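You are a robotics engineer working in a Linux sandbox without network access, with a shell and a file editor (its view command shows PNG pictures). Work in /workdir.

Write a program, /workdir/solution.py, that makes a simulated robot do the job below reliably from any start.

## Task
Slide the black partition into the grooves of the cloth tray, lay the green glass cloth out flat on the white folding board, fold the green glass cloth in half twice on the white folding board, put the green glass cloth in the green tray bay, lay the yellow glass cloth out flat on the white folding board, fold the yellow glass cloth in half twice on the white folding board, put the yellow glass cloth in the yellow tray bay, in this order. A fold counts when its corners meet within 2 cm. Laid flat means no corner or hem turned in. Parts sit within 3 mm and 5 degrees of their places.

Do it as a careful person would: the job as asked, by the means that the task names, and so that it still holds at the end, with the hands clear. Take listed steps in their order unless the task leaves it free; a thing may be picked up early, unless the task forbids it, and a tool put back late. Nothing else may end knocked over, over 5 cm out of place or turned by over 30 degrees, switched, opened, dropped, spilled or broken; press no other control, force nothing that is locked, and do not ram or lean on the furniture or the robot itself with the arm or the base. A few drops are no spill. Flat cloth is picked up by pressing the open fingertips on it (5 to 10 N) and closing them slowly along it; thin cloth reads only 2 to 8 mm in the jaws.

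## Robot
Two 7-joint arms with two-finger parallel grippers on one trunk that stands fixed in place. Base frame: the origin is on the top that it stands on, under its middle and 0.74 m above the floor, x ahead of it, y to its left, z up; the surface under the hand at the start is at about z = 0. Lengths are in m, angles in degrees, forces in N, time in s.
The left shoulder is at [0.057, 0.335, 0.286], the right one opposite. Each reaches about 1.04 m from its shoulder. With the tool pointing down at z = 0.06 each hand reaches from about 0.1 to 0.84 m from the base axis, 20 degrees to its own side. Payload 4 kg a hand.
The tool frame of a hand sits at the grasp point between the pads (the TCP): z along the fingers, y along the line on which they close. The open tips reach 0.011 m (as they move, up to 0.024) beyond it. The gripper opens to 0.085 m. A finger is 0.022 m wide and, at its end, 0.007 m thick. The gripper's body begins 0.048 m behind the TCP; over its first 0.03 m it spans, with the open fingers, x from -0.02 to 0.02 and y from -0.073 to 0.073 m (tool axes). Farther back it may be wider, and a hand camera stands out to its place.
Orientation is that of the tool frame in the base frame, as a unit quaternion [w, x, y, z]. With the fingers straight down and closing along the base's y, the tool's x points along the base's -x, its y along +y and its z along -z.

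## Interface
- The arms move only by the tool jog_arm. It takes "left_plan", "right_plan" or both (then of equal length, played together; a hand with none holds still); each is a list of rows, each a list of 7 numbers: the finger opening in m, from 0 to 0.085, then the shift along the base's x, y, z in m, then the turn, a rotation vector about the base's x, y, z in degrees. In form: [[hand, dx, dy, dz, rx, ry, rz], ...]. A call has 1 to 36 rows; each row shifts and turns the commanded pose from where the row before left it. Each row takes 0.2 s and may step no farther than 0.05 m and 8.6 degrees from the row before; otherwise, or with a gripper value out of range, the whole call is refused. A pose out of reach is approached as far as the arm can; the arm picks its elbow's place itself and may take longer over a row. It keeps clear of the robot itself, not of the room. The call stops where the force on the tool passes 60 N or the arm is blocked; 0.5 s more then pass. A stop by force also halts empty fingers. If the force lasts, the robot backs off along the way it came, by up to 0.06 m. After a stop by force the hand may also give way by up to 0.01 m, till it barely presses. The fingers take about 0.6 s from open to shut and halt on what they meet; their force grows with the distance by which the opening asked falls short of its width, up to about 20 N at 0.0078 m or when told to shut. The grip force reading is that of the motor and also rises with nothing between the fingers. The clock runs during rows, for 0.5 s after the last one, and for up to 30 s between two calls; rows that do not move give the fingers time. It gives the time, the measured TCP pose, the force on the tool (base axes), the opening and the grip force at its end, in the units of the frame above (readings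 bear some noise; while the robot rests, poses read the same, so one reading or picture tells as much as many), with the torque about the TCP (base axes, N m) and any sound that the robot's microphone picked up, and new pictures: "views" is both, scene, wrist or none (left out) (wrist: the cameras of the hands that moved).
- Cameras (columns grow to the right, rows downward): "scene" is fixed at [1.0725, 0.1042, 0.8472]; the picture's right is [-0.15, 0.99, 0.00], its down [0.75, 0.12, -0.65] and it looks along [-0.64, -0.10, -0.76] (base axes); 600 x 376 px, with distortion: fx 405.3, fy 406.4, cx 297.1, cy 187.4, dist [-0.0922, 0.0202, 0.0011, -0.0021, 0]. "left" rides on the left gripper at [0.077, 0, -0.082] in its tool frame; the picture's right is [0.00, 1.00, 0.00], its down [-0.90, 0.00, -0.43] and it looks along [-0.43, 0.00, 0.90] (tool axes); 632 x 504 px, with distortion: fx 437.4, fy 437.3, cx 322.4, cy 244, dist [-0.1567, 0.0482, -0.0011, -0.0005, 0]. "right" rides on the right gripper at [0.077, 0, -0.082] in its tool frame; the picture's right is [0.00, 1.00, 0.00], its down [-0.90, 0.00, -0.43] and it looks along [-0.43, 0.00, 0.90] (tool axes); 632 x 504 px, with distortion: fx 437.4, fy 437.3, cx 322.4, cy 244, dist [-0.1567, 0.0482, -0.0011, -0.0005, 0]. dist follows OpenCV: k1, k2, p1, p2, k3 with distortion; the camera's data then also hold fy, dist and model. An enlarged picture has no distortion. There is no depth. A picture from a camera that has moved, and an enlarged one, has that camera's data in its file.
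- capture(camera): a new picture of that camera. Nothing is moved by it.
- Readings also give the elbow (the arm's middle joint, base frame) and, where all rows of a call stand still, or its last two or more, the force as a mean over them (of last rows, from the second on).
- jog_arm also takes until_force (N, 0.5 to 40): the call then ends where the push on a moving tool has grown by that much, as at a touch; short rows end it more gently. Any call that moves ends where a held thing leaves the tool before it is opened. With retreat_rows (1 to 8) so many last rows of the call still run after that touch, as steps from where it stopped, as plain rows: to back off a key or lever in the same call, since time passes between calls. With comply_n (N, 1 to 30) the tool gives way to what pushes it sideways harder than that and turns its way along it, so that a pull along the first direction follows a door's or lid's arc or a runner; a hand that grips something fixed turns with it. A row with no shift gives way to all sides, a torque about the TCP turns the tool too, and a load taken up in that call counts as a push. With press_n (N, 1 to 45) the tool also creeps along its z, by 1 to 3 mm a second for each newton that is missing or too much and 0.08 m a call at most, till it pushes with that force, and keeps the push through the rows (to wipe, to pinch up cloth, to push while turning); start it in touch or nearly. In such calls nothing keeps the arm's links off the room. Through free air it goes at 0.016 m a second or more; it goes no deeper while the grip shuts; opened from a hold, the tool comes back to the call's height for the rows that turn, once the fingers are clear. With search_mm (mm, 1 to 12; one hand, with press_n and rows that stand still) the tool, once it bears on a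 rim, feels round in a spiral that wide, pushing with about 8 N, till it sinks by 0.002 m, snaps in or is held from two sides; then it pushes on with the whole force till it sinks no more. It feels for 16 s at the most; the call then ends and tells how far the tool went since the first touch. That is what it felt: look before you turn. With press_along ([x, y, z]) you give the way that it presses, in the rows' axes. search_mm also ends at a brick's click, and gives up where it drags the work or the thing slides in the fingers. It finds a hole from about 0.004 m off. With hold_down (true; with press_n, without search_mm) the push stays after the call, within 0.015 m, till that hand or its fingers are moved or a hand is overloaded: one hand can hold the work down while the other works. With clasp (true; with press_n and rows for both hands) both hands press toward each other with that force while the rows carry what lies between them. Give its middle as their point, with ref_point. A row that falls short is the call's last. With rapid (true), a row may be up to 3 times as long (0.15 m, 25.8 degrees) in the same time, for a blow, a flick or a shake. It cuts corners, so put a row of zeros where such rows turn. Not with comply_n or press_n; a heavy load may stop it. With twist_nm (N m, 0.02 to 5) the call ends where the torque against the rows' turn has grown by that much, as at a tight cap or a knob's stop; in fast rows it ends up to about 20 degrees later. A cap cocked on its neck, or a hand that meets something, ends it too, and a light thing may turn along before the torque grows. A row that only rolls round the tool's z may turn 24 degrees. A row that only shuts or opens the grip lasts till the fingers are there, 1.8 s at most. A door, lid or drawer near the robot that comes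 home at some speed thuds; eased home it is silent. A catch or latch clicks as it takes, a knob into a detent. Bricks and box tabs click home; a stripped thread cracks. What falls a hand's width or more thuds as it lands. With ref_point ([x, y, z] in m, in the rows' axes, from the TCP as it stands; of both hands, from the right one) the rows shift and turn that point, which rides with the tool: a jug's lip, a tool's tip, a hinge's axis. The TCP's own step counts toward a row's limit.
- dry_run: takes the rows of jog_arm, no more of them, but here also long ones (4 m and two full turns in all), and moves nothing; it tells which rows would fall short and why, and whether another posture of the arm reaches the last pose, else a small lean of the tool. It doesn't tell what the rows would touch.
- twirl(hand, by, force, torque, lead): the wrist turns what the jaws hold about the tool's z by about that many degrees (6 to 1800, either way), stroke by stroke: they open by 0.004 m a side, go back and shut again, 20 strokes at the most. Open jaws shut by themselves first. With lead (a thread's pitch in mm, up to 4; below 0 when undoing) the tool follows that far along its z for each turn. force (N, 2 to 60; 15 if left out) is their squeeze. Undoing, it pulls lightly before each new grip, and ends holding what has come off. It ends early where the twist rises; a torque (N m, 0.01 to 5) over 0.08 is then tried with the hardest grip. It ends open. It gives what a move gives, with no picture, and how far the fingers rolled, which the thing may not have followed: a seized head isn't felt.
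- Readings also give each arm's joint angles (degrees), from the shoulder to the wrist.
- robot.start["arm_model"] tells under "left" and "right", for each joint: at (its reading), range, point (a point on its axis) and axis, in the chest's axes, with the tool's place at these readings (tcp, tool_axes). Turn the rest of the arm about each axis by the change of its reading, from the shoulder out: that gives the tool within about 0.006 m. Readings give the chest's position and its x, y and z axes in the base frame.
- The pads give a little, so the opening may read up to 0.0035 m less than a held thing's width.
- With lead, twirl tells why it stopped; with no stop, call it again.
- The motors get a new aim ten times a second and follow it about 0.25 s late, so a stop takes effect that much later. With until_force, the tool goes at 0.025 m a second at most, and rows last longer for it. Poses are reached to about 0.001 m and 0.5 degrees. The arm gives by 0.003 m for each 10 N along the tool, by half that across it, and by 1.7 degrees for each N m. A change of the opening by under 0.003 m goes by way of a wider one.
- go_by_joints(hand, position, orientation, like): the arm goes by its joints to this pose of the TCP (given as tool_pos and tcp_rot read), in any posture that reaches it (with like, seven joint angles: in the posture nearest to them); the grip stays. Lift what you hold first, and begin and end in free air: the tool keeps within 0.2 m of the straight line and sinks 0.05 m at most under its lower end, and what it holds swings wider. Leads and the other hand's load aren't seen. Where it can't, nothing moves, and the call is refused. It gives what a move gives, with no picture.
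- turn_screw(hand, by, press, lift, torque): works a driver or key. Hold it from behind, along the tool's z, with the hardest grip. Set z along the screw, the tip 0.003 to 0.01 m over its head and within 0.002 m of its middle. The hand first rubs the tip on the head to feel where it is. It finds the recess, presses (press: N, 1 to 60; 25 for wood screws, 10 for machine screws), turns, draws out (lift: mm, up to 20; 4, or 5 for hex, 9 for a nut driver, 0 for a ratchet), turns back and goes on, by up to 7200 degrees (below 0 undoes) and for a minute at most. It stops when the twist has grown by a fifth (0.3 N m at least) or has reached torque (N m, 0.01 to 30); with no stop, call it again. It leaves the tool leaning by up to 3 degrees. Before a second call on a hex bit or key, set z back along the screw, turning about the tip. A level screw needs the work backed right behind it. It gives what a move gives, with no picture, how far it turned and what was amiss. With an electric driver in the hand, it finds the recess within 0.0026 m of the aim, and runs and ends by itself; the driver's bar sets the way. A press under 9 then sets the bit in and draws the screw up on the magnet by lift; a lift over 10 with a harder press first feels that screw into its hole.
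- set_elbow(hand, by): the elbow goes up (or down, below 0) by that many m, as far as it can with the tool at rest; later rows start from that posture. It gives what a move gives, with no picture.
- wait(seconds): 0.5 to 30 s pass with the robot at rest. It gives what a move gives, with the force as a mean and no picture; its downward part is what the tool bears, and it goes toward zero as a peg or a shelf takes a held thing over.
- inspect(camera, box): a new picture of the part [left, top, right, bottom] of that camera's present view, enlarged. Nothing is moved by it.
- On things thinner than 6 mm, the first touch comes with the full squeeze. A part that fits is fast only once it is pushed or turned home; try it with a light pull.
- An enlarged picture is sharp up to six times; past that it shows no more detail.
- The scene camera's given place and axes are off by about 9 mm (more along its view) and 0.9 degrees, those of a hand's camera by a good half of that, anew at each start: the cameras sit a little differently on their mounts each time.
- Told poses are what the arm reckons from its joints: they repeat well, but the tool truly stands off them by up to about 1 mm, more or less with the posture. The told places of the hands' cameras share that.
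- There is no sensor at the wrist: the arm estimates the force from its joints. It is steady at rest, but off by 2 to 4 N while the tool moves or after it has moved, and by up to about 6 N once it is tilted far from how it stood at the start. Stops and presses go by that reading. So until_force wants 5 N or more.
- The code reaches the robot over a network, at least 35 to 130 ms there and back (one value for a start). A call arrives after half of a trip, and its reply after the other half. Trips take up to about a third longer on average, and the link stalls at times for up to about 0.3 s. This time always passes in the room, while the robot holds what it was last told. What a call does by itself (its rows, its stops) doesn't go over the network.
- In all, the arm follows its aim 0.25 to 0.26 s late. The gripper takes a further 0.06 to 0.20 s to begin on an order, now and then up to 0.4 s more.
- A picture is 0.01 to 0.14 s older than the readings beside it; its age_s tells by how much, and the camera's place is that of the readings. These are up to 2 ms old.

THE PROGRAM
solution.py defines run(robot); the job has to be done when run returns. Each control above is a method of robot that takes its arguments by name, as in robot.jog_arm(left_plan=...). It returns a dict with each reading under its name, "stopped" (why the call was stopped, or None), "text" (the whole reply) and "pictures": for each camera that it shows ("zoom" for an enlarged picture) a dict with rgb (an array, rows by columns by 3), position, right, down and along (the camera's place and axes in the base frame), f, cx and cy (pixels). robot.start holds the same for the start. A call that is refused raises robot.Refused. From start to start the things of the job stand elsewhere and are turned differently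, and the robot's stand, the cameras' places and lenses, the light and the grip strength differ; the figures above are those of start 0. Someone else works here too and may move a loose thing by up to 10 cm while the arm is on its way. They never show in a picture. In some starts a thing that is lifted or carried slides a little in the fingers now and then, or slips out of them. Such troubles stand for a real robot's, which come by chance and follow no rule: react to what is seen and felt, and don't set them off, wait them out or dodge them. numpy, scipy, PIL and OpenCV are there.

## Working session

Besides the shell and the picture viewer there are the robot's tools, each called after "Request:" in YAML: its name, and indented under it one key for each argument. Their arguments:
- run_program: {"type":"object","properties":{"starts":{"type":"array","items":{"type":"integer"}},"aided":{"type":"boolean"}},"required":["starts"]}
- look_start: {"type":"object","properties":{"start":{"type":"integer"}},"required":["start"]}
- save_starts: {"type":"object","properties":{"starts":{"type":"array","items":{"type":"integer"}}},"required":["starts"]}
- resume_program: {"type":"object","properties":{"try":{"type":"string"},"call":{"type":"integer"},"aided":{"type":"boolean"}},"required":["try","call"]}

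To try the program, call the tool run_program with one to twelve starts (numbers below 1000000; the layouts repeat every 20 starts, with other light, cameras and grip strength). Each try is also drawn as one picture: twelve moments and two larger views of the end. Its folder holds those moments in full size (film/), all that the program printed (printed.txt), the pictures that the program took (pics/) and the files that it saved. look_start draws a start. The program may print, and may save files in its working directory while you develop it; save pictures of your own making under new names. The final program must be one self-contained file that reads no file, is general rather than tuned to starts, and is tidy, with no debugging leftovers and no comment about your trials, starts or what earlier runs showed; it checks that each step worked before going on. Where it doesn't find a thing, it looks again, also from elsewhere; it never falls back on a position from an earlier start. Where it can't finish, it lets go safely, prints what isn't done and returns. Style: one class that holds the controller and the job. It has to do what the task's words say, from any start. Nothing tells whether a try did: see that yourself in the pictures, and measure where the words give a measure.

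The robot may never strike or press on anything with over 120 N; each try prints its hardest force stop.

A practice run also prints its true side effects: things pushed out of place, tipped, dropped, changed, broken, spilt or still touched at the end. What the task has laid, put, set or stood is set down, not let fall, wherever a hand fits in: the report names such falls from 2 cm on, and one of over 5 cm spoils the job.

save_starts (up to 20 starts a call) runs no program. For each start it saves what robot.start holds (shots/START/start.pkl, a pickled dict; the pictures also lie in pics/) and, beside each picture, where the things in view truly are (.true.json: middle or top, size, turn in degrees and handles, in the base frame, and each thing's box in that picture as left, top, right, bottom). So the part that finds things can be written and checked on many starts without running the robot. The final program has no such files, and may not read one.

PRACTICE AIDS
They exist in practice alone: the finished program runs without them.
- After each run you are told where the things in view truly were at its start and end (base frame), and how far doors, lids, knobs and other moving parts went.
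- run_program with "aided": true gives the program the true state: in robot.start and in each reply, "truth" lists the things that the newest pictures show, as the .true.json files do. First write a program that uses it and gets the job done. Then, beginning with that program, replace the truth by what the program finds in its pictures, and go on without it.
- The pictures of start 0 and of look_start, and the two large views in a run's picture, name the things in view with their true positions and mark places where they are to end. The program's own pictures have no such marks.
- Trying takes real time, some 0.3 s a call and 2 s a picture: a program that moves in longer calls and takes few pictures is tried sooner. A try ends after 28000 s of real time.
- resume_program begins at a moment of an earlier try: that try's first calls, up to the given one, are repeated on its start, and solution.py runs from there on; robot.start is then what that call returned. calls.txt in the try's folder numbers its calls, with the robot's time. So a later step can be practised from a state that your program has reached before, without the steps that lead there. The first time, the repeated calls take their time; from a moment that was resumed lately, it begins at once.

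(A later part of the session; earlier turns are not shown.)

```bash
cd /workdir/dev; cat p4_*.py p5_*.py
```

```text
    # ---------------------------------------------------------------- seeing a cloth

    def surface(self, xy):
        """Height of the board or the table at this place."""
        return BOARD[2] if np.all(np.abs(self.within(self.board, xy)) < np.array(BOARD[:2]) / 2) else 0.0

    @staticmethod
    def filled(polygon, box, cell, shape):
        """The cells of a map that this polygon covers."""
        return cv2.fillPoly(np.zeros(shape, np.uint8), [np.int32(np.round((np.array(polygon) - [box[0], box[2]])[:, ::-1] / cell))], 1) > 0

    def cloth_map(self, pic, colour, box, z, cell):
        """Maps of where the picture shows this cloth, and of where it could show it; the tray is left out."""
        image, shown = self.top_view(pic, box, z, cell)
        shown &= ~self.filled(self.rectangle(self.tray, TRAY), box, cell, shown.shape)
        return self.coloured(image, colour) & shown, shown

    def outline(self, pic, colour, z=BOARD[2] + 0.0015):
        """The cloth's outline, counterclockwise with a point every millimetre; None where it is not seen."""
        cell = 0.001
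        mask = self.cloth_map(pic, colour, TABLE, z, cell)[0].astype(np.uint8)
        mask = cv2.morphologyEx(mask, cv2.MORPH_OPEN, cv2.getStructuringElement(cv2.MORPH_CROSS, (3, 3)))
        contour = max(cv2.findContours(mask, cv2.RETR_EXTERNAL, cv2.CHAIN_APPROX_NONE)[0], key=cv2.contourArea, default=None)
        if contour is None or cv2.contourArea(contour) * cell ** 2 < 0.003:
            return None
        ring = gaussian_filter1d(contour[:, 0, ::-1] * cell + [TABLE[0], TABLE[2]], 1.0, axis=0, mode="wrap")
        ring = ring if cv2.contourArea(ring.astype(np.float32), True) > 0 else ring[::-1]
        ring = np.vstack([ring, ring[:1]])
        run = np.append(0, np.cumsum(np.linalg.norm(np.diff(ring, axis=0), axis=1)))
        return np.stack([np.interp(np.arange(0, run[-1], 0.001), run, c) for c in ring.T], 1)

    @staticmethod
    def cross(a, b):
        return a[..., 0] * b[..., 1] - a[..., 1] * b[..., 0]

    @classmethod
    def straight_run(cls, points, slack):
        """How many of these points keep near a straight line."""
        for count in range(12, len(points), 3):
            if np.abs(cls.cross(points[:count] - points[0], cls.unit(points[count] - points[0]))).max() > slack + 0.02 * count / 1000:
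                return count - 3
        return len(points)

    @classmethod
    def corners(cls, ring):
        """The outline's corners: tip, the way in, both legs (ways and straight lengths), angle and bluntness."""
        ahead, behind = np.roll(ring, -12, 0) - ring, np.roll(ring, 12, 0) - ring
        angles = np.degrees(np.arctan2(cls.cross(ahead, behind), np.sum(ahead * behind, 1))) % 360
        found = []
        for k in np.flatnonzero((angles < 140) & (angles == minimum_filter1d(angles, 21, mode="wrap"))):
            sides = [ring[(k + sense * np.arange(3, min(320, len(ring) // 2))) % len(ring)] for sense in (1, -1)]
            lengths = np.array([cls.straight_run(side, 0.0015) for side in sides])
            ends = [side[:min(length, 30)] for side, length in zip(sides, lengths)]
            legs = np.array([cls.unit(end[len(end) // 2:].mean(0) - end[:len(end) // 2].mean(0)) for end in ends])
            if cls.cross(*legs) < 0.2:
                continue
            tip = ends[0].mean(0) + legs[0] * cls.cross(ends[1].mean(0) - ends[0].mean(0), legs[1]) / cls.cross(*legs)
            found.append(SimpleNamespace(tip=tip, inward=cls.unit(legs.sum(0)), legs=legs, lengths=(lengths + 3) / 1000, index=k,
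                                         angle=np.degrees(np.arccos(legs[0] @ legs[1])), blunt=np.linalg.norm(ring - tip, axis=1).min()))
        for corner in found:
            corner.merit = (np.exp(-((corner.angle - 88) / 20) ** 2) * np.exp(-(max(corner.blunt - 0.002, 0) / 0.002) ** 2)
                            * np.sqrt(min(corner.lengths.min(), 0.06) / 0.06))
        return sorted(found, key=lambda corner: -corner.merit)

    @classmethod
    def quad(cls, ring):
        """For a four-sided outline: where its sides meet (counterclockwise), and how far the cloth falls short of each place."""
        box = cv2.boxPoints(cv2.minAreaRect(ring.astype(np.float32)))
        tips = []
        for k in np.sort([np.linalg.norm(ring - corner, axis=1).argmin() for corner in box]):
            sides = [ring[(k + sense * np.arange(18, 60)) % len(ring)] for sense in (1, -1)]
            legs = [cls.unit(side[21:].mean(0) - side[:21].mean(0)) for side in sides]
            tips.append(sides[0].mean(0) + legs[0] * cls.cross(sides[1].mean(0) - sides[0].mean(0), legs[1]) / max(cls.cross(*legs), 0.5))
        return np.array(tips), np.array([np.linalg.norm(ring - tip, axis=1).min() for tip in tips])

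    @staticmethod
    def cover(ring):
        """The share of a whole cloth's area that lies within this outline."""
        return cv2.contourArea(ring.astype(np.float32)) / CLOTH ** 2

    def in_view(self, pic, points, margin=0.006):
        """Which of these places the picture shows together with their surroundings."""
        around = np.asarray(points)[:, None] + margin * np.array([[1, 0], [0, 1], [-1, 0], [0, -1]])
        return self.unhidden(pic, self.project(pic, np.concatenate([around, np.full_like(around[..., :1], BOARD[2])], -1))).all(1)

    def relief(self, pic, corner):
        """How unevenly the cloth is lit just inside a corner; a single flat layer is lit evenly."""
        steps = np.arange(0.005, 0.05, 0.002)
        patch = corner.tip + steps[:, None, None] * corner.legs[0] + steps[:, None] * corner.legs[1]
        green = self.sample(pic, patch, BOARD[2] + 0.0015)[..., 1]
        return cv2.GaussianBlur(np.log(green + 5), (0, 0), 1.2).std()

    def sample(self, pic, places, z):
        """The picture's colours at a grid of level places."""
        pixels = self.project(pic, np.concatenate([places, np.full_like(places[..., :1], z)], -1))
        return cv2.remap(pic["rgb"], pixels, None, cv2.INTER_LINEAR).astype(np.float32)

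    def sight(self, pic, colour, centre):
        """What a picture shows of the cloth near this place: its outline, its corners, and whether that is all of it."""
        ring = self.outline(pic, colour, self.surface(centre) + 0.0015)
        if ring is None:
            return None
        corners = [c for c in self.corners(ring) if self.in_view(pic, [c.tip], 0.012)[0]]
        for corner in corners:
            corner.relief = self.relief(pic, corner)
        return SimpleNamespace(colour=colour, ring=ring, centre=(ring.min(0) + ring.max(0)) / 2, cover=self.cover(ring),
                               corners=corners, whole=self.in_view(pic, ring).all())

    def find_cloth(self, colour, laid=None):
        """Looks at the whole cloth with a hand's camera; laid is the place of the board at which it was left, if known."""
        ring, seen = self.outline(self.picture("scene"), colour) if laid is None else self.at(self.board, *laid)[None], None
        for _ in range(4):
            if ring is None:
                ring = self.search(lambda pic: self.outline(pic, colour), colour + " cloth")
            near = (ring.min(0) + ring.max(0)) / 2
            if seen is None and laid is None and np.abs(self.within(self.board, near)).max() < 0.1:
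                near = self.board[:2]
            on_board = self.within(self.board, near)[1] > -BOARD[1] / 2
            hand, height, slant = ("left", 0.5 if laid is None else 0.42, 18) if on_board else ("right", 0.38, 17)
            seen = self.sight(self.view(hand, near, height, SIDE[hand] * 5, slant), colour, near)
            if seen and seen.whole:
                break
            ring = seen.ring if seen else None
        if seen is None:
            raise RuntimeError("the %s cloth was not found" % colour)
        return seen

    def overlook(self, holder, colour):
        """Looks at the cloth that this hand holds on the board: with the scene camera, or else with the other hand's."""
        if self.overseen:
            self.park()
            pic = self.close_up(self.board, (0.42, 0.46))
        else:
            free = OTHER[holder]
            watch = self.pose((0, 0, 0), SIDE[free] * 90, (0, -SIDE[free] * 42))
            watch[:3] = self.at(self.board, 0.04, SIDE[free] * 0.28, 0.38) - self.attitude(watch).apply(CAMERA)
            self.grip[free] = OPEN
            self.travel({free: watch}, rest=2)
            pic = self.picture(free)
        return self.sight(pic, colour, self.board[:2]) or SimpleNamespace(corners=[])

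    def agreement(self, hand, place, seen):
        """The share of the surroundings of this place that the hand's camera shows as they were seen before."""
        box = (place[0] - 0.06, place[0] + 0.06, place[1] - 0.06, place[1] + 0.06)
        mask, shown = self.cloth_map(self.picture(hand), seen.colour, box, self.surface(place) + 0.0015, 0.002)
        expected = self.filled(seen.ring, box, 0.002, mask.shape) & shown
        return (mask & expected).sum() / max((mask | expected).sum(), 1)

    def mismatch(self, hand, colour, outward):
        """By how much the two corners beside the ridge that this hand holds will miss each other: along their hem and across it."""
        frame, pic = np.array([*self.tips(hand)[:2], self.heading(outward)]), self.picture(hand)
        grid = np.stack(np.meshgrid(np.arange(0.055, 0.16, 0.001), np.arange(-0.05, 0.06, 0.001), indexing="ij"), -1)
        corners = []
        for side in (1, -1):
            colours = self.sample(pic, self.at(frame, grid[..., 1:], side * grid[..., :1]), BOARD[2] + 0.003)
            cells = grid[cv2.erode(np.uint8(self.coloured(colours, colour)), np.ones((3, 3))) > 0]
            if not len(cells):
                return np.full(2, CLOTH)
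            corners.append(cells[cells.sum(1) > cells.sum(1).max() - 0.01].mean(0))
        return corners[0] - corners[1]

    # ---------------------------------------------------------------- handling a cloth

    def spot(self, hand, place, way, stay=True, then=0.0):
        """A place at which a hand closes along this way, with a yaw that leaves room for a turn by so much.

        With stay, the finger to which the way points stays where it lands and the other comes to it."""
        options = self.wrap(self.heading(way) - 90, 180) + 180 * np.arange(-2, 3)
        yaw = min(options, key=lambda option: max(abs(SIDE[hand] * y - 145) for y in (option, option + then)))
        return SimpleNamespace(place=place, yaw=yaw, stay=self.unit(way) * stay)

    def lean_at(self, hand, spot):
        """How far the hand has to lean to reach this spot with both fingertips."""
        return np.hypot(*self.by_tips(hand, np.append(spot.place, 0.005), spot.yaw, way=self.way(spot.yaw))[4:])

    def has_room(self, hand, spot, opening=BITE):
        """Whether the hand reaches this spot and its fingers, so far open, come down clear of the tray and the stand."""
        span = spot.place + np.linspace(-1, 1, 7)[:, None] * (opening / 2 + 0.015) * self.way(spot.yaw + 90)
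        gaps = [(np.abs(self.within(frame, span)) - np.array(size[:2]) / 2).max(1).min()
                for frame, size in ((self.tray, TRAY), (self.stand, STAND)) if frame is not None]
        return self.lean_at(hand, spot) < 28 and min(gaps) > 0.016 and spot.place[0] > 0.17 and SIDE[hand] * spot.place[1] > -0.22

    def splay(self, places):
        """For hands at these places, the leans that keep their wrists and cameras apart."""
        middle = np.mean(list(places.values()), 0)
        return {h: self.unit(middle - place) * np.clip(320 * (0.1 - np.linalg.norm(middle - place)), 0, 16) for h, place in places.items()}

    def touching(self, spots):
        """The poses in which the fingertips nearly touch at these spots."""
        leans = self.splay({h: spot.place for h, spot in spots.items()})
        if len(spots) == 2 and spots["left"].place[1] - spots["right"].place[1] < 0.1:
            near = min(spots, key=lambda h: spots[h].place[0])
            way = self.way(spots[near].yaw)
            leans[near] = max(np.linalg.norm(leans[near]), 12) * way * np.sign(way @ (spots[near].place - self.shoulder[near][:2]))
        return {h: self.by_tips(h, np.append(spot.place, self.surface(spot.place) + 0.004), spot.yaw, leans[h], self.way(spot.yaw))
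                for h, spot in spots.items()}

    def land(self, spots, opening, seen):
        """Brings the fingertips down to their spots, unless the cloth turns out not to lie as it was seen."""
        self.grip.update({h: opening for h in spots})
        down = self.touching(spots)
        return (self.travel({h: pose + [0, 0, 0.055, 0, 0, 0] for h, pose in down.items()}, height=0.1, rest=2)
                and all(self.agreement(h, spot.place, seen) > 0.5 for h, spot in spots.items())
                and (self.move({h: [pose] for h, pose in down.items()}, step=0.025) or not self.now["stopped"]))

    def press(self, drifts, openings, force=6.0, turn=0.0):
        """Presses the fingertips down, then takes the jaws through these openings while each hand drifts and turns so far."""
        rows = len(openings)
        self.jog({h: [[self.grip[h]] + [0] * 6] * 4 + [[width, *np.divide(drift, rows), 0, 0, 0, turn / rows] for width in openings]
                  for h, drift in drifts.items()}, press_n=force)
        for h in drifts:
            self.grip[h], self.pressed[h] = openings[-1], force

    def pinch(self, spots, seen, opening=BITE, gathered=0.016, rows=2, force=6.0):
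        """Pinches cloth up: gathers it to a ridge of this width while pressing, eases off, and shuts on the ridge."""
        if not (all(self.has_room(h, spot, opening) for h, spot in spots.items()) and self.land(spots, opening, seen)):
            return False
        self.press({h: spot.stay * (opening - gathered) / 2 for h, spot in spots.items()}, np.linspace(opening, gathered, rows + 1)[1:], force)
        self.lift(spots, 0.0016)
        self.set_grip(spots, 0.0, 1)
        for h, spot in spots.items():
            self.load[h] = SimpleNamespace(cloth=True, opening=opening, stay=spot.stay @ self.way(spot.yaw + 90))
        self.lift(spots, 0.02, step=0.01)
        return all(self.now[h + "_opening"] > 0.00155 for h in spots)

    def inward(self, hand):
        """The way from a pinching hand to the finger that stayed; nothing if both moved."""
        return self.load[hand].stay * self.way(self.where(hand)[3] + 90)

    def put_down(self, hands=HANDS):
        """Sets pinched cloth down and opens the fingers while they press, which draws the ridge flat again.

        The fingers come down slanting inward, so that the loose tip is wiped outward and not under."""
        hands = [h for h in hands if self.load[h]]
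        if not hands:
            return
        if max(self.tips(h)[2] for h in hands) > 0.07:
            if not any(self.holds(h) for h in hands):
                return self.let_go(hands, 0.03)
            self.carry([self.together(hands, self.at(self.board, -0.05, 0), 0.035)], step=0.025)
        inward = {h: self.inward(h) for h in hands}
        spots = {h: SimpleNamespace(place=self.tips(h)[:2] + 0.02 * inward[h], yaw=self.where(h)[3]) for h in hands}
        self.move({h: [pose] for h, pose in self.touching(spots).items()}, step=0.012)
        opening = max(self.load[h].opening for h in hands) + 0.004
        self.press({h: -inward[h] * (opening / 2 + 0.023) for h in hands}, np.linspace(0, opening, 5)[1:])
        self.load.update({h: None for h in hands})
        self.lift(hands, 0.06)

    def together(self, hands, middle, z, turn=0.0, tilt=(0.0, 0.0), wider=0.0):
        """Poses that take the hands as one: the middle of their fingertips to this place, turned about it and tilted."""
        centre = np.mean([self.tips(h)[:2] for h in hands], 0)
        arms = {h: self.tips(h)[:2] - centre for h in hands}
        places = {h: middle + self.way(self.heading(arm) + turn) * (np.linalg.norm(arm) + wider / 2) for h, arm in arms.items()}
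        leans = self.splay(places)
        return {h: self.by_tips(h, np.append(places[h], z), self.where(h)[3] + turn, leans[h] + tilt) for h in hands}

    def carry(self, stations, **options):
        """Takes the hands through these stations; tells whether nothing stopped them and they still hold the cloth."""
        self.move({h: [station[h] for station in stations] for h in stations[0]}, **options)
        return all(self.holds(h) for h in stations[0]) and ("until_force" in options or not self.now["stopped"])

    def hang(self, hands, place, z, turn=0.0):
        """Lifts the cloth off and brings it over this place."""
        start = np.mean([self.tips(h)[:2] for h in hands], 0)
        return self.carry([self.together(hands, start + (place - start) * gone, z * high, turn * gone)
                           for gone, high in ((0.1, 0.5), (0.3, 0.9), (0.65, 1), (1, 1))], step=0.035, rest=1)

    def drape(self, hands, end, z, tilt=0.0):
        """Trails the hanging cloth down until the fingertips are at this place and height."""
        start = np.mean([self.tips(h) for h in hands], 0)
        back = self.unit(start[:2] - end)
        return self.carry([self.together(hands, start[:2] + (end - start[:2]) * gone, z + (start[2] - z) * high, 0, back * tilt * gone)
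                           for gone, high in ((0.27, 0.8), (0.55, 0.54), (0.82, 0.23), (1, 0))], step=0.025)

    def draw_over_edge(self, hands, length, end, z, tilt=0.0):
        """Lets the end of the hanging cloth down past the table's far edge and draws the cloth back over it.

        The edge wipes the trailing corners straight. The fingertips end at this (x, y) of the board."""
        if self.edge is None:
            return self.drape(hands, self.at(self.board, *end), z, tilt)
        start = self.within(self.board, np.mean([self.tips(h) for h in hands], 0))
        beyond = self.edge + 0.025 + 0.12 * length
        path = [(beyond, length + 0.03), (beyond, 0.6 * length), (self.edge - 0.25 * length, 0.4 * length),
                (self.edge - 0.7 * length, max(0.22 * length, z)), (end[0], z)]
        return self.carry([self.together(hands, self.at(self.board, x, np.interp(x, (end[0], beyond), (end[1], start[1]))), height,
                                         tilt=tilt * self.way(self.board[2])) for x, height in path], step=0.028)
```

```bash
cd /workdir/dev; cat p6_*.py p7_*.py p8_*.py
```

```text
    # ---------------------------------------------------------------- laying a cloth flat

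    def corner_spot(self, hand, corner, then=0.0):
        """A pinch along a corner's diagonal, with both fingers on the cloth; a little askew where the hand then reaches better."""
        ways = {skew: self.way(self.heading(corner.inward) + skew) for skew in (0, 10, -10, 20, -20)}
        spots = {skew: self.spot(hand, corner.tip + 0.018 * corner.inward + BITE / 2 * way, way, then=then) for skew, way in ways.items()}
        return spots[min(spots, key=lambda skew: max(self.lean_at(hand, spots[skew]), 12) + 0.5 * abs(skew))]

    def hem_spot(self, hand, seen, corner, leg, along, inset=0.012, **options):
        """A pinch along one of a corner's hems, so far from its tip."""
        ends = seen.ring[(corner.index + (1, -1)[leg] * (int(1000 * along) + np.array([-20, 20]))) % len(seen.ring)]
        way = self.unit(ends[1] - ends[0])
        return self.spot(hand, ends.mean(0) + inset * self.way(self.heading(way) + (90, -90)[leg]), way, **options)

    @staticmethod
    def lies_free(corner):
        """Whether a corner is a square one with long, straight hems, as a single layer has them."""
        return corner.merit > 0.4 and corner.lengths.min() > 0.08

    def grasp_spot(self, hand, seen, corner):
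        """A corner that lies free is taken along its diagonal, any other by its longer hem."""
        then = self.wrap(self.board[2] - self.heading(corner.inward))
        if self.lies_free(corner) or corner.lengths.max() < 0.045:
            return self.corner_spot(hand, corner, then)
        return self.hem_spot(hand, seen, corner, int(corner.lengths.argmax()), 0.043, then=then)

    def trail(self, hand):
        """Hangs the cloth from one hand and draws it out across the board, toward the robot."""
        side, yaw = SIDE[hand], self.where(hand)[3]
        goals = yaw + self.wrap(self.board[2] - self.heading(self.inward(hand))) + 360 * np.arange(-1, 2)
        goal = side * np.clip(min(side * goals, key=lambda y: abs(y - 180)), 60, 270)
        return (self.hang([hand], self.at(self.board, 0.12, -0.045 - side * 0.03), 0.36, goal - yaw)
                and self.draw_over_edge([hand], 0.33, (-0.145, -0.03 + side * 0.07), 0.032))

    def hang_across(self, x, y, z, span=0.0):
        """Hangs the cloth from both hands, side by side and at least this far apart, over this place of the board."""
        apart, top = (self.tips("left") - self.tips("right"))[:2], self.at(self.board, x, y)
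        held = self.hang(HANDS, top, z, self.wrap(self.board[2] + 90 - self.heading(apart)))
        if held and span > np.linalg.norm(apart) + 0.002:
            held = self.carry([self.together(HANDS, top, z, wider=min(span - np.linalg.norm(apart), 0.06))], step=0.005, until_force=6)
        return held

    def lay_by_corners(self, sense):
        """Lays the cloth, held at two neighbouring corners, on the middle of the board; sense is the way it is drawn along x."""
        if sense < 0 and self.hang_across(0.1, 0, 0.26, 0.18):
            self.draw_over_edge(HANDS, 0.23, (-0.078, 0), 0.032)
        if sense > 0 and self.hang_across(-0.2, 0, 0.26, 0.18):
            self.drape(HANDS, self.at(self.board, 0.09, 0), 0.032)
        self.put_down()

    def hem_odds(self, seen, a, b):
        """How likely it is that these corners of the outline are the two ends of one of the cloth's hems."""
        hem = b.tip - a.tip
        if not (0.215 < np.linalg.norm(hem) < 0.3 and min(a.legs[0] @ self.unit(hem), -b.legs[1] @ self.unit(hem)) > 0.88):
            return 0.0
        along = (b.index - a.index) % len(seen.ring) / 1000
        return 1 / (1 + np.exp(47 * abs(along - CLOTH) + 13 * (a.relief + b.relief) - 0.8 * np.log(a.merit * b.merit) - 4.3))

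    def lay_by_pair(self, seen, skip):
        """Takes the two best neighbouring corners and lays the cloth out by them; tells whether there were any."""
        options = []
        for a, b in itertools.permutations([c for c in seen.corners if c.merit > 0.1], 2):
            odds = self.hem_odds(seen, a, b)
            for sense, ends in ((-1, (a, b)), (1, (b, a))):
                turn = self.wrap(self.board[2] + sense * 90 - self.heading(b.tip - a.tip))
                if odds > np.interp(seen.cover, (0.42, 0.56, 0.75), (1, 0.3, 0.02)) and abs(turn) < 110:
                    spots = {h: self.corner_spot(h, c, turn) for h, c in zip(HANDS, ends)}
                    if all(self.has_room(h, spot) for h, spot in spots.items()):
                        options.append((odds - abs(turn) / 900 - 0.1 * (sense > 0), sense, spots))
        if not options:
            return False
        options.sort(key=lambda option: -option[0])
        _, sense, spots = options[skip % min(len(options), 3)]
        if self.pinch(spots, seen):
            self.lay_by_corners(sense)
        self.put_down()
        return True

    def can_join(self, holder, spot):
        """Whether the other hand can pinch at this spot without the arms crossing."""
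        ahead, aside = self.within((*self.tips(holder)[:2], self.board[2]), spot.place)
        return self.has_room(OTHER[holder], spot) and SIDE[holder] * aside < 0.3 * abs(ahead)

    def lay_with_neighbour(self, holder, seen, single):
        """Lays the cloth out by the held corner and by a free one whose hem runs to it; tells whether there was one.

        Unless that corner is known to be a single layer, it is taken by this hem, clear of what may lie on it."""
        free = OTHER[holder]
        for corner in seen.corners:
            back = self.tips(holder)[:2] - corner.tip
            leg = int(np.argmax(corner.legs @ back))
            likely = corner.merit > 0.2 if single else corner.merit > 0.55 and corner.lengths.min() > 0.055
            if likely and 0.16 < np.linalg.norm(back) < 0.265 and corner.legs[leg] @ self.unit(back) > 0.88:
                then = self.wrap(self.board[2] + SIDE[holder] * 90 - self.heading(back))
                spot = self.corner_spot(free, corner, then) if single else self.hem_spot(free, seen, corner, leg, 0.043, then=then)
                if self.can_join(holder, spot):
                    if self.pinch({free: spot}, seen):
                        self.lay_by_corners(-1)
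                    return True
        return False

    def open_out(self, holder, seen, tail, least):
        """Takes a hem near the trailing corner as well and doubles the cloth askew, which lays a neighbour of the held corner bare.

        Tells whether a hem of at least this length lay free for that."""
        free, side, back = OTHER[holder], SIDE[holder], self.tips(holder)[:2] - tail.tip
        for leg in np.argsort(-side * tail.legs @ self.way(self.board[2] + 90)):
            spot = self.hem_spot(free, seen, tail, leg, np.clip(tail.lengths[leg] - 0.035, 0.07, 0.1), stay=False, then=-side * 90)
            if (np.linalg.norm(back) > 0.265 and tail.merit > 0.3 and tail.lengths[leg] > least
                    and tail.legs[leg] @ self.unit(back) < 0.89 and self.can_join(holder, spot)):
                if (self.pinch({free: spot}, seen) and self.hang_across(-0.15, side * 0.015, 0.26)
                        and self.drape(HANDS, self.at(self.board, 0.125, side * 0.015), 0.032)):
                    self.put_down([free])
                    self.lay_with_neighbour(holder, self.overlook(holder, seen.colour), True)
                return True
        return False

    def first_grasp(self, seen, skip):
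        """A hand and a spot at which to take the cloth up: by a corner, or else by its edge."""
        hands = HANDS if self.within(self.board, seen.centre)[1] > 0.03 else HANDS[::-1]
        options = [[(h, self.grasp_spot(h, seen, corner)) for h in hands] for corner in seen.corners]
        for point in sorted(seen.ring[::40], key=lambda p: np.linalg.norm(p - self.board[:2])):
            inward = self.unit(seen.centre - point)
            options.append([(h, self.spot(h, point + 0.044 * inward, inward)) for h in hands])
        options = [fit[0] for fit in ([grasp for grasp in option if self.has_room(*grasp)] for option in options) if fit]
        if not options:
            raise RuntimeError("the %s cloth lies out of reach" % seen.colour)
        return options[skip % len(options)]

    def unfurl(self, seen, skip):
        """Trails the cloth by one corner after another until the other hand finds a hem by which to open it out."""
        hand, spot = self.first_grasp(seen, skip)
        for least in (0.1, 0.085, 0.05):
            if not (self.pinch({hand: spot}, seen) and self.trail(hand)):
                break
            held, seen = self.tips(hand)[:2], self.overlook(hand, seen.colour)
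            if not seen.corners:
                break
            tail = max(seen.corners, key=lambda c: (c.merit + 0.05) * np.exp(np.linalg.norm(c.tip - held) / 0.03))
            if self.lay_with_neighbour(hand, seen, False) or self.open_out(hand, seen, tail, least):
                break
            self.put_down()
            if self.has_room(OTHER[hand], self.grasp_spot(OTHER[hand], seen, tail)):
                hand = OTHER[hand]
            spot = self.grasp_spot(hand, seen, tail)
        self.put_down()

    def square(self, seen):
        """The quad's corners (far right, far left, near left, near right), how far each is blunted, and the sides."""
        tips, short = self.quad(seen.ring)
        first = int(np.argmax(self.within(self.board, tips) @ [1, -1]))
        tips, short = np.roll(tips, -first, 0), np.roll(short, -first)
        return tips, short, np.linalg.norm(np.roll(tips, -1, 0) - tips, axis=1)

    def sharpness(self, seen):
        """The merits of the four corners of a cloth that lies nearly open; nothing for one that is turned in."""
        tips, short, _ = self.square(seen)
        return [max([c.merit for c in seen.corners if np.linalg.norm(c.tip - tip) < 0.014 and gap < 0.009], default=0.0)
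                for tip, gap in zip(tips, short)]

    def drag(self, seen, sense):
        """Pulls the cloth a little way by its far or its near corners, which draws out wrinkles and sets it straight."""
        tips = self.square(seen)[0]
        x = sense * (0.112 + max(sense * self.within(self.board, tips.mean(0))[0] + 0.018, 0.0))
        spots = {h: SimpleNamespace(place=tips[k] + 0.035 * self.unit(tips.mean(0) - tips[k]), yaw=SIDE[h] * 90)
                 for h, k in zip(HANDS, (1, 0) if sense > 0 else (2, 3))}
        if all(self.has_room(h, spot, 0.0) for h, spot in spots.items()) and self.land(spots, 0.0, seen):
            self.press({h: self.at(self.board, x, SIDE[h] * 0.1135) - spot.place for h, spot in spots.items()}, [0.0] * 8, 5)
            self.lift(HANDS, 0.04)

    def lay_flat(self, colour):
        """Works on the cloth until it lies flat on the board; gives what was seen of it last."""
        drags = unfurled = stuck = 0
        cover = -1.0
        while self.now["clock"] < PATIENCE:
            seen = self.find_cloth(colour)
            tips, short, sides = self.square(seen)
            local, nearly = self.within(self.board, tips), seen.cover > 0.82 and sides.min() > 0.2
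            if nearly:
                sharp, centred = min(self.sharpness(seen)) > 0.2, np.abs(local).max() < 0.17
                slack = max(CLOTH - sides.min(), (1 - seen.cover) * CLOTH)
                if sharp and centred and slack < (0.01 if drags < 2 else 0.015):
                    return seen
                if drags < 2 + sharp and short.max() < 0.011 and sides.min() > 0.235 and (sharp or slack > 0.01 or not drags):
                    far_slack = sides[2] - sides[0]
                    self.drag(seen, np.sign(far_slack) if abs(far_slack) > 0.006 and not drags else -1 if local[:, 0].mean() > 0 else 1)
                    drags += 1
                    continue
            stuck = stuck + 1 if -0.1 < seen.cover - cover < (0.02 if nearly else 0.06) else 0
            drags, cover = 0, seen.cover
            if stuck > (8 if nearly else 3) or not self.lay_by_pair(seen, stuck // 2 if nearly else stuck):
                self.unfurl(seen, unfurled // 2)
                unfurled, cover = unfurled + 1, -1.0
        raise RuntimeError("the %s cloth could not be laid flat" % colour)

    # ---------------------------------------------------------------- folding

    def points(self, seen):
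        """The very tips of a four-sided outline, in the order that square() has."""
        tips, found = self.square(seen)[0], []
        for k, tip in enumerate(tips):
            out = self.unit(self.unit(tip - tips[k - 1]) + self.unit(tip - tips[(k + 1) % 4]))
            found.append(seen.ring[np.argmax(seen.ring @ out - (np.linalg.norm(seen.ring - tip, axis=1) > 0.03))] + 0.0028 * out)
        return np.array(found)

    def has_shape(self, seen, shares, slack):
        """Whether the outline fills a rectangle with these shares of the cloth's side, as it does when the layers' corners meet."""
        sides = np.sort(cv2.minAreaRect(seen.ring.astype(np.float32))[1])
        return np.all(np.abs(sides - CLOTH * np.array(shares)) < slack) and seen.cover * CLOTH ** 2 > 0.8 * sides.prod()

    def square_up(self, seen):
        """Stretches a flat cloth that lies askew along its shorter diagonal; tells whether it needed that."""
        tips = self.points(seen)
        ends, other = sorted(([1, 3], [2, 0]), key=lambda ends: np.linalg.norm(np.subtract(*tips[ends])))
        short_by = np.linalg.norm(np.subtract(*tips[other])) - np.linalg.norm(np.subtract(*tips[ends]))
        way = self.unit(np.subtract(*tips[ends]))
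        spots = {h: SimpleNamespace(place=tips[k] - SIDE[h] * 0.035 * way, yaw=SIDE[h] * 90) for h, k in zip(HANDS, ends)}
        if short_by < 0.007:
            return False
        if self.land(spots, 0.0, seen):
            self.press({h: SIDE[h] * way * min(short_by, 0.018) for h in HANDS}, [0.0] * 4, 10)
            self.lift(HANDS, 0.04)
        return True

    def shift(self, seen, way, place, turn):
        """Presses on the folded cloth at two spots along this way, and slides it to this place of the board, turning it so far."""
        spot = self.spot("left", self.square(seen)[0].mean(0), way, then=turn)
        if not self.land({"left": spot}, 0.08, seen):
            return False
        self.press({"left": self.at(self.board, *place) - spot.place}, [0.08] * 14, 5, turn)
        self.lift(["left"], 0.05)
        return True

    def lift_ridge(self, seen, line, yaws, inset, bite, gathered):
        """Pinches the cloth at both ends of a line (x, y, heading) and lifts it until its halves slope down to either side."""
        local = self.within(line, seen.ring)
        crossing = local[np.argsort(np.abs(local[:, 1]))[:48], 0]
        ends = {h: np.median(crossing[SIDE[h] * (crossing - crossing.mean()) >= 0]) - SIDE[h] * inset for h in HANDS}
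        spots = {h: SimpleNamespace(place=self.at(line, ends[h], 0), yaw=line[2] + yaw, stay=np.zeros(2)) for h, yaw in zip(HANDS, yaws)}
        return self.pinch(spots, seen, bite, gathered, 5, 9.0) and self.lift(HANDS, 0.03, rest=1)

    def lay_doubled(self, y, tilt):
        """Lifts the ridge until both halves hang together, and lays them down with the spine toward the robot."""
        middle, apart = np.mean([self.tips(h)[:2] for h in HANDS], 0), (self.tips("left") - self.tips("right"))[:2]
        turn = self.wrap(self.board[2] + 90 - self.heading(apart))
        stations = [self.together(HANDS, middle + gone * (self.at(self.board, 0.13, y) - middle), 0.165, gone * turn, wider=gone * 0.003)
                    for gone in np.linspace(0, 1, 2 + int(abs(turn) / 14))]
        if not (self.carry(stations, step=0.03) and self.draw_over_edge(HANDS, CLOTH / 2, (0.0, y), 0.014, tilt)):
            return False
        self.slip_off(HANDS)
        return True

    def slip_off(self, hands):
        """Opens the fingers and draws them off the spine along their length, so that they don't roll it."""
        self.set_grip(hands, 0.022)
        self.load.update({h: None for h in hands})
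        self.move({h: [self.in_reach(h, self.backed(self.where(h), 0.06))] for h in hands}, step=0.02)

    def fold_once(self, seen):
        """Doubles the flat cloth, unless the ridge turns out to be off its middle."""
        tips = self.points(seen)
        left, right = tips[[1, 2]].mean(0), tips[[0, 3]].mean(0)
        line = np.array([*(left + right) / 2, self.heading(left - right)])
        return (self.lift_ridge(seen, line, (0, -180), 0.011, BITE, 0.006)
                and max(abs(self.mismatch(h, seen.colour, SIDE[h] * self.way(line[2]))[0]) for h in HANDS) < 0.015
                and self.lay_doubled(0.0, 30))

    def fold_twice(self, seen):
        """Doubles the doubled cloth, unless the ridge turns out to be off its middle; one that lies astray is only set straight."""
        tips = self.points(seen)
        line = np.array([*tips[:2].mean(0), self.heading(tips[1] - tips[0]) - 90])
        if abs(line[2] - self.board[2]) > 12 or np.linalg.norm(self.within(self.board, line) - (0.115, 0)) > 0.035:
            self.shift(seen, self.way(line[2] + 90), (0.05, 0), self.board[2] - line[2])
            return False
        return (self.lift_ridge(seen, line, (180, -180), 0.018, 0.058, 0.008)
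                and np.linalg.norm(self.mismatch("left", seen.colour, self.way(line[2]))) < 0.028
                and self.lay_doubled(-0.06, 40))

    def fold_up(self, colour):
        """One go at laying the cloth out and folding it twice; gives the folded cloth as seen, or None."""
        seen = self.lay_flat(colour)
        if self.square_up(seen):
            seen = self.find_cloth(colour)
        if not (self.has_shape(seen, (1, 1), 0.04) and self.fold_once(seen)):
            return None
        seen = self.find_cloth(colour, (0.05, 0))
        for _ in range(4):
            if not self.has_shape(seen, (0.5, 1), 0.03):
                break
            folded = self.fold_twice(seen)
            self.put_down()
            seen = self.find_cloth(colour, (0.05, -0.06 * folded))
        return seen if self.has_shape(seen, (0.5, 0.5), 0.04) else None

    # ---------------------------------------------------------------- storing

    def bay(self, colour):
        """The frame of this colour's bay; its y points away from the board."""
        return np.array([*self.at(self.tray, BAY_OFFSET if colour == "green" else -BAY_OFFSET, 0), self.wrap(self.tray[2], 180)])

    def before_bay(self, colour):
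        """The place of the board from which a cloth is drawn into its bay."""
        return np.clip(self.within(self.board, self.bay(colour))[0], -0.085, 0.085), 0.03

    def turn_to_tray(self, seen):
        """Slides the folded cloth in front of its bay, turning its spine from the robot to the tray."""
        tips = self.square(seen)[0]
        spine = self.heading(tips[2] + tips[3] - tips[0] - tips[1])
        return self.shift(seen, self.way(spine + 45), self.before_bay(seen.colour), self.wrap(self.board[2] + 90 - spine))

    def slide_into_bay(self, seen):
        """Takes the folded cloth at its spine, which faces the tray, and draws it over the wall into its bay.

        Tells whether it got as far as the wall."""
        tips = self.square(seen)[0]
        inward = self.unit(tips[0] + tips[3] - tips[1] - tips[2])
        spot = self.spot("left", tips[1:3].mean(0) + self.scoop[0] * inward, inward)
        if not (self.pinch({"left": spot}, seen, 0.06, *self.scoop[1:]) and self.now["left_opening"] > 0.0031):
            self.put_down()
            return False
        self.follow_tray()
        bay = self.bay(seen.colour)
        turn = self.wrap(bay[2] - 90 - self.heading(inward))
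        path = ((-0.17, 0.045, 5), (-0.135, 0.06, 15), (-0.05, 0.058, 25), (0.02, 0.035, 25), (0.052, 0.016, 15))
        self.carry([self.together(["left"], self.at(bay, 0, y), z, turn, -tilt * self.way(bay[2] + 90)) for y, z, tilt in path], step=0.02)
        got = self.within(bay, self.tips("left"))[1]
        self.slip_off(["left"])
        return got > -0.05

    def is_on_wall(self, colour):
        """Whether some of the cloth lies on the wall between its bay and the board."""
        bay = self.bay(colour)
        pic = self.view("left", self.at(bay, 0, -TRAY[1] / 2), 0.3, 180)
        wall = self.at(bay, np.linspace(-0.08, 0.08, 80)[:, None, None], np.linspace(0.001, 0.003, 5)[:, None] - TRAY[1] / 2)
        return self.coloured(self.sample(pic, wall, TRAY[2]), colour).mean() > 0.1

    def draw_in(self, colour):
        """Presses on a cloth that lies partly in its bay and draws it farther in."""
        bay, self.grip["left"] = self.bay(colour), 0.06
        down = self.by_tips("left", self.at(bay, 0, -0.045, TRAY_FLOOR + 0.01), bay[2] + 90)
        if self.travel({"left": down + [0, 0, 0.07, 0, 0, 0]}):
            self.move({"left": [down]}, step=0.005, until_force=6)
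            self.press({"left": 0.03 * self.way(bay[2] + 90)}, [0.06] * 4)
            self.lift(["left"], 0.08)

    def store(self, seen):
        """Puts the folded cloth into its bay; tells whether it is seen to lie there."""
        colour, turned = seen.colour, False
        self.follow_tray()
        for _ in range(6):
            if not turned:
                turned = self.turn_to_tray(seen)
            elif self.slide_into_bay(seen):
                break
            seen = self.find_cloth(colour, self.before_bay(colour))
            if not self.has_shape(seen, (0.5, 0.5), 0.045):
                return False
        else:
            return False
        for _ in range(5):
            if not self.is_on_wall(colour):
                return True
            self.draw_in(colour)
        return False

    # ---------------------------------------------------------------- the job

    scoop = (0.008, 0.009, 5, 6.0)

    def free_hands(self):
        """Sets down whatever the hands hold."""
        for h in HANDS:
            if self.load[h] and not self.load[h].cloth:
                self.set_plate_down(h)
        self.put_down()

    def persist(self, step, tries, failure):
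        """Repeats a step until it tells that it worked."""
        for _ in range(tries):
            worked = False
            with contextlib.suppress(self.robot.Refused):
                worked = step()
            self.free_hands()
            if worked:
                return
        raise RuntimeError(failure)

    def do_cloth(self, colour):
        def attempt():
            seen = self.fold_up(colour)
            return seen is not None and self.store(seen)

        self.persist(attempt, 10, "the %s cloth could not be folded and stored" % colour)

    def work(self):
        """Does the job; where it can't, it lets go and says what is left."""
        left = ["fitting the partition", "the green cloth", "the yellow cloth"]
        try:
            self.persist(self.calibrate, 3, "the board and the tray could not be measured")
            self.persist(self.fit_partition, 6, "the partition did not go into the grooves")
            for colour in ("green", "yellow"):
                del left[0]
                self.do_cloth(colour)
            left.clear()
        except RuntimeError as trouble:
            print("Stopped: %s." % trouble)
        finally:
            self.free_hands()
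            self.park()
            print("Not done: %s." % ", ".join(left) if left else "The partition is fitted and both cloths lie folded in their bays.")
```

```bash
cd /workdir/dev; cat hooks.py e28.py says.sh pl.py tags2.py lib.py; nproc; free -g
```

```text
import time, pickle, traceback
np.set_printoptions(precision=4, suppress=True, linewidth=220)
class Cap(BaseException): pass
class Dev(ClothJob):
    cap = 400; colour = 'green'
    def __init__(s, robot):
        outer = s
        class R:
            def __getattr__(_, n):
                v = getattr(robot, n)
                if not callable(v) or n == 'Refused': return v
                def call(**kw):
                    r = v(**kw)
                    if r.get('truth'): outer.truth = r['truth']; outer.known.update({t['name']: t for t in r['truth']})
                    if n in ('go_by_joints', 'set_elbow'): outer.log('STRAIGHTEN', n[:3], kw['hand'][0]); outer.log('joints', np.int32(outer.now[kw['hand'] + '_joint angles']), '->', np.int32(r[kw['hand'] + '_joint angles']), r['clock'])
                    return r
                return call
        s.known = {t['name']: t for t in robot.start.get('truth') or []}
        super().__init__(R()); s.t0 = time.time(); s.f = open('log.txt', 'w'); s.npic = 0; s.truth = robot.start.get('truth')
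    def log(s, *a): print('[%.0f t=%.1f]' % (time.time() - s.t0, s.now['clock']), *a, file=s.f, flush=True)
    def say(s, *a): s.log('SAY', *a)
    def jog(s, plans, **kw):
        if s.now['clock'] > s.cap and not any(s.load.values()): raise Cap()
        ok = super().jog(plans, **kw)
        extra = [l for l in s.now['text'].split('\n') if not l.startswith(('left_', 'right_', 'clock', 'chest', 'left joints', 'right joints', 'stops so far'))]
        if extra: s.log('NOTE', extra)
        s.log('  jog', len(next(iter(plans.values()))), {k: v for k, v in kw.items()}, *[(h[0], np.round(s.where(h), 3).tolist(), 'F', s.now[h + '_ft_force'], 'o', s.now[h + '_opening'], 'T', s.now[h + '_torque'], 'j', np.int32(s.now[h + '_joint angles']).tolist(), 'el', np.round(s.now[h + '_elbow'], 2).tolist()) for h in plans])
        return ok
    def keep(s, pic):
        s.npic += 1; s.log('  pic', s.npic, pic['camera'])
        pickle.dump(dict(pic, rgb=cv2.imencode('.png', pic['rgb'])[1], truth=s.truth, poses={h: s.where(h) for h in HANDS}, grip=dict(s.grip), clock=s.now['clock'], board=s.board, tray=s.tray, stand=s.stand), open('p%03d.pkl' % s.npic, 'wb'))
        return pic
    def picture(s, camera): return s.keep(super().picture(camera))
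    def close_up(s, frame, size): return s.keep(super().close_up(frame, size))
    def thing(s, name): return next((x for n, x in s.known.items() if n.startswith(name)), {})
    def cloth(s, colour): return np.array(s.thing(colour + ' glass').get('own_corners', np.zeros((4, 3))))
    def index(s):
        G = np.array([[0.607, -0.248, 0.311], [0.609, -0.178, 0.338], [0.601, -0.212, 0.342], [0.593, -0.241, 0.347], [0.584, -0.223, 0.319], [0.482, -0.175, 0.215], [0.576, -0.194, 0.321], [0.607, -0.227, 0.359], [0.581, -0.248, 0.372], [0.536, -0.244, 0.285], [0.563, -0.243, 0.297], [0.604, -0.205, 0.33], [0.614, -0.227, 0.35], [0.617, -0.251, 0.359], [0.588, -0.19, 0.328], [0.563, -0.236, 0.372], [0.497, -0.204, 0.239], [0.48, -0.259, 0.272], [0.604, -0.222, 0.323], [0.546, -0.236, 0.279]])
        return int(np.argmin(np.linalg.norm(G[:, :2] - s.thing('green glass')['centre'][:2], axis=1)))
    def tag(s, name): s.log('TAG', name, s.npic)
    def note(s, name): s.close_up(s.board, (0.6, 0.7)); s.tag(name)
    def fit(s, model, guess, spread, spans):
        x, share = ClothJob.fit(model, guess, spread, spans); s.log('fit', x, round(share, 2)); return x, share
    def calibrate(s):
        ok = super().calibrate()
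        if s.known and s.board is not None: s.say('calib', ok, 'board', np.round((s.board[:2] - s.thing('white')['top'][:2]) * 1000, 1), 'tray', np.round((s.tray[:2] - s.thing('cloth tray')['centre'][:2]) * 1000, 1), 'edge', s.edge and round(s.edge, 3), 'overseen', s.overseen)
        return ok
    def find_partition(s):
        p = super().find_partition(); s.say('plate', p.frame, 'standing' if p.standing else 'tilt %.0f' % p.tilt, round(p.share, 2), s.thing('partition').get('centre')); return p
    def fit_partition(s):
        ok = super().fit_partition(); s.say('partition', ok, s.thing('partition').get('centre')); return ok
    def slide_in(s, shift):
        ok = super().slide_in(shift); s.say('slid', ok, s.now['left_opening']); return ok
    def sight(s, pic, colour, centre):
        s.tag('look'); s.last_seen = seen = super().sight(pic, colour, centre); return seen
    def agreement(s, hand, place, seen):
        a = super().agreement(hand, place, seen); s.log('agreement', hand, round(a, 2)); s.tag('hover')
        if a < 0.6: s.say('low agreement', round(a, 2))
        return a
    def pinch(s, spots, seen, *a):
        ok = super().pinch(spots, seen, *a); s.say('pinch' if ok else 'MISS', *['%s%.1f' % (h[0], 1000 * s.now[h + '_opening']) for h in spots]); return ok
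    def mismatch(s, hand, *a):
        r = super().mismatch(hand, *a); s.tag('ridge'); s.say('mis', hand[0], np.round(r * 1000, 1)); return r
    def square_up(s, seen):
        s.colour = seen.colour; s.probe('flat'); t = s.points(seen); s.say('diag %.1f' % (1000 * (np.linalg.norm(t[1] - t[3]) - np.linalg.norm(t[0] - t[2])))); return super().square_up(seen)
    def fold_once(s, seen): s.probe('square'); return super().fold_once(seen)
    def fold_twice(s, seen): s.probe('strip'); s.gaps('fold1', seen); return super().fold_twice(seen)
    def lift_ridge(s, seen, line, *a):
        s.say('line', np.round(1000 * s.within(s.board, line), 1), round(line[2] - s.board[2], 1)); ok = super().lift_ridge(seen, line, *a); s.probe('ridge'); return ok
    def lay_doubled(s, *a):
        s.doubling = True; ok = super().lay_doubled(*a); s.doubling = False; s.probe('released'); return ok
    doubling = False
    def draw_over_edge(s, *a):
        if s.doubling: s.probe('turned')
        return super().draw_over_edge(*a)
    def slip_off(s, hands): s.probe('laid', hands); return super().slip_off(hands)
    def follow_tray(s):
        if s.load['left'] and s.load['left'].cloth: s.probe('scooped', ['left'])
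        return super().follow_tray()
    def is_on_wall(s, colour):
        r = super().is_on_wall(colour); s.tag('hung'); s.probe('bay'); s.gaps('bay'); s.say('on wall', r); return r
    def closely(s, seen, corner):
        t = s.square(seen)[0]; s.view('left', t[corner] + 0.03 * s.unit(t.mean(0) - t[corner]), 0.2, 180, 12); s.tag('close')
    def open_out(s, holder, seen, tail, least):
        s.say('tail d%.0f m%.2f a%.0f' % (1000 * np.linalg.norm(tail.tip - s.tips(holder)[:2]), tail.merit, tail.angle), (tail.lengths * 1000).astype(int)); return super().open_out(holder, seen, tail, least)
    def can_join(s, holder, spot):
        r = super().can_join(holder, spot); s.say('join' if r else 'NOJOIN', np.int32(1000 * s.within(s.board, spot.place))); return r
    def lay_with_neighbour(s, holder, seen, single):
        if single: s.say('apex?', [(int(1000 * np.linalg.norm(c.tip - s.tips(holder)[:2])), round(c.merit, 1)) for c in seen.corners if c.merit > 0.1])
        return super().lay_with_neighbour(holder, seen, single)
    def hem_odds(s, seen, a, b):
        r = super().hem_odds(seen, a, b)
        if r > 0.02: s.log('odds', np.int32(1000 * s.within(s.board, a.tip)), np.int32(1000 * s.within(s.board, b.tip)), round(r, 2))
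        return r
    def lay_by_corners(s, sense): s.say('lay', sense); return super().lay_by_corners(sense)
    def drag(s, seen, sense): s.say('drag', sense); return super().drag(seen, sense)
    def find_cloth(s, colour, *a):
        s.colour = colour; seen = super().find_cloth(colour, *a); t = s.thing(colour + ' glass'); out = ['%s %.2f/%s' % (colour[0], seen.cover, t.get('lies_open'))]
        if seen.cover > 0.8:
            tips, short, sides = s.square(seen); out += [np.round(sides * 1000).astype(int), np.round(short * 1000).astype(int), np.round(s.sharpness(seen), 1)]
            if t: out += ['in', [int(1000 * cv2.pointPolygonTest(seen.ring.astype(np.float32), tuple(map(float, q)), True)) for q in (min(s.cloth(colour)[:, :2], key=lambda q: np.linalg.norm(q - tip)) for tip in tips)]]
        s.say(*out); return seen
    def gaps(s, name, seen=None):
        c = s.cloth(s.colour); d = np.linalg.norm(c[:, None] - c[None], axis=2); ext = np.round(np.sort(cv2.minAreaRect(seen.ring.astype(np.float32))[1]) * 1000).astype(int) if seen else ''
        if name == 'fold1':
            k = 1 + int(np.argmin(d[0, 1:])); r = [i for i in range(1, 4) if i != k]
            pairs = [sorted(p, key=lambda i: c[i, 2]) for p in ((0, k), r)]
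            s.say(name, ext, [np.round((c[b] - c[a]) * 1000).astype(int).tolist() for a, b in pairs])
        else:
            c = c[np.argsort(c[:, 2])]; s.say(name, ext, 'max %.0f' % (d.max() * 1000), np.round((c - c.mean(0)) * 1000).astype(int).tolist())
    def turn_to_tray(s, seen): s.gaps('fold2', seen); s.probe('fold2'); s.closely(seen, 1); return super().turn_to_tray(seen)
    def slide_into_bay(s, seen): s.gaps('round', seen); s.probe('round'); return super().slide_into_bay(seen)
def guarded(s, body):
    try: body(s); s.say('END')
    except Cap: s.say('CAP')
    except Exception as e: s.say('ERROR', repr(e)); s.log(traceback.format_exc())
def probe(s, name, cams=(), size=(0.5, 0.5)):
    if not s.known: return
    s.close_up((*s.at(s.board, 0.03, 0.15 * (name == 'bay' or name == 'laid' and len(cams) == 1)), s.board[2]), size); s.tag('hung')
    for c in cams: s.picture(c); s.tag('hung')
    c = s.cloth(s.colour); loc = np.c_[s.within(s.board, c), c[:, 2]]
    s.say('P', name, ' '.join('%d:(%.0f %.0f %.0f)' % (k, *(1000 * q)) for k, q in enumerate(loc)), '|', *['%s(%.0f %.0f %.0f)o%.1f' % (h[0], *1000 * s.within(s.board, s.tips(h)), 1000 * s.tips(h)[2], 1000 * s.now[h + '_opening']) for h in HANDS if s.tips(h)[2] < 0.225])
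Dev.probe = probe
def run(robot):
    s = Dev(robot); s.cap = 800; guarded(s, lambda s: s.work())
#!/bin/bash
# usage: says.sh runnum [t0 [t1]]
for d in $(ls -d /workdir/runs/$1_start* | sort -V); do echo -n "== ${d##*start}: "; awk -v a=${2:-0} -v b=${3:-99999} '/ SAY | NOTE |STRAIGHTEN/{t=$2; sub(/t=/,"",t); sub(/\]/,"",t); if (t+0>=a && t+0<=b) {$1="";$2=int(t); print}}' $d/log.txt | grep -v "changed by as much" | sed 's/ SAY//; s/hand out of reach, approached as far as the arm can//; s/; the commanded pose is now the measured one//; s/  */ /g' | cut -c1-170 | tr '\n' ';'; echo; done
"""usage: pl.py run t0 t1 : compact jog lines"""
import sys,re
R='/workdir/runs/'+sys.argv[1]; a,b=float(sys.argv[2]),float(sys.argv[3])
for l in open(R+'/log.txt'):
    m=re.match(r'\[\d+ t=([\d.]+)\]\s+(.*)',l)
    if not m or not a<=float(m[1])<=b: continue
    t,s=m[1],m[2]
    if s.startswith('jog'):
        hs=re.findall(r"\('(\w)', \[(.*?)\], 'F', \[(.*?)\], 'o', ([\d.e-]+)",s)
        print(t,s.split('(')[0].replace("'",''),*['%s[%s] F%s o%.1f'%(h,' '.join('%.0f'%(float(v)*(1000 if i<3 else 1)) for i,v in enumerate(p.split(','))),F.split(',')[2],1000*float(o)) for h,p,F,o in hs])
    elif s.startswith(('SAY','NOTE')): print(t,s[:150])
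"""usage: tags2.py cols width tags t0 t1 runs...   top views for 'look' with true corners (size = height), raw pictures for the rest"""
from lib import *
J = job(); ims = []
cols, w, tags, t0, t1 = int(sys.argv[1]), int(sys.argv[2]), sys.argv[3].split(','), float(sys.argv[4]), float(sys.argv[5])
for R in sys.argv[6:]:
    R = '/workdir/runs/' + R
    for l in open(R + '/log.txt'):
        if ' TAG ' not in l: continue
        name, n = l.split()[-2:]
        t = float(l.split('t=')[1].split(']')[0])
        if name not in tags or not t0 <= t <= t1: continue
        p = loadpic(R + '/p%03d.pkl' % int(n))
        if name.startswith('look'):
            J.board, J.tray = p['board'], p['tray']
            c = p['board'][:2] if p['camera'] == 'scene' else p['position'][:2] + J.way(p['poses'][p['camera']][3]) * p['position'][2] * 0.33
            box = (c[0] - 0.2, c[0] + 0.2, c[1] - 0.25, c[1] + 0.25); im = bgr(J.top_view(p, box, 0.005, 0.001)[0])
            px = lambda q: (int((q[1] - box[2]) * 1000), int((q[0] - box[0]) * 1000))
            for t in p['truth'] or []:
                for k, q in enumerate(t.get('own_corners', [])):
                    cv2.circle(im, px(q), 5, (255, 0, 255), 2); cv2.putText(im, str(k), (px(q)[0] + 6, px(q)[1]), 0, 0.6, (255, 0, 255), 2)
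        else:
            im = bgr(p['rgb'])
        cv2.putText(im, '%s:%s t%.0f' % (R.split('start')[1], n, p['clock']), (3, 22), 0, 0.7, (0, 0, 255), 2); ims.append(im)
mont(ims, '/workdir/pics/m.png', cols, w)
import pickle, glob, json, sys, os
import numpy as np, cv2
sys.path.insert(0, '/workdir/dev')
from mont import mont
np.set_printoptions(precision=4, suppress=True, linewidth=220)
exec(''.join(open(f).read() for f in sorted(glob.glob('/workdir/dev/p[0-9]_*.py'))))
def loadpic(f):
    p = pickle.load(open(f, 'rb')); p['rgb'] = cv2.imdecode(p['rgb'], 1); return p
def truth0(R):
    s = int(R.rstrip('/').split('start')[1]) % 20
    return {t['name']: t for t in json.load(open(f'/workdir/shots/{s}/pics/000_scene.true.json'))['things']}
def job():
    class Rb: start = pickle.load(open('/workdir/shots/0/start.pkl', 'rb'))
    return ClothJob(Rb())
def bgr(im): return np.ascontiguousarray(np.clip(im, 0, 255).astype(np.uint8)[:, :, ::-1])
2
               total        used        free      shared  buff/cache   available
Mem:               3           0           3           0           0           3
Swap:              0           0           0
```

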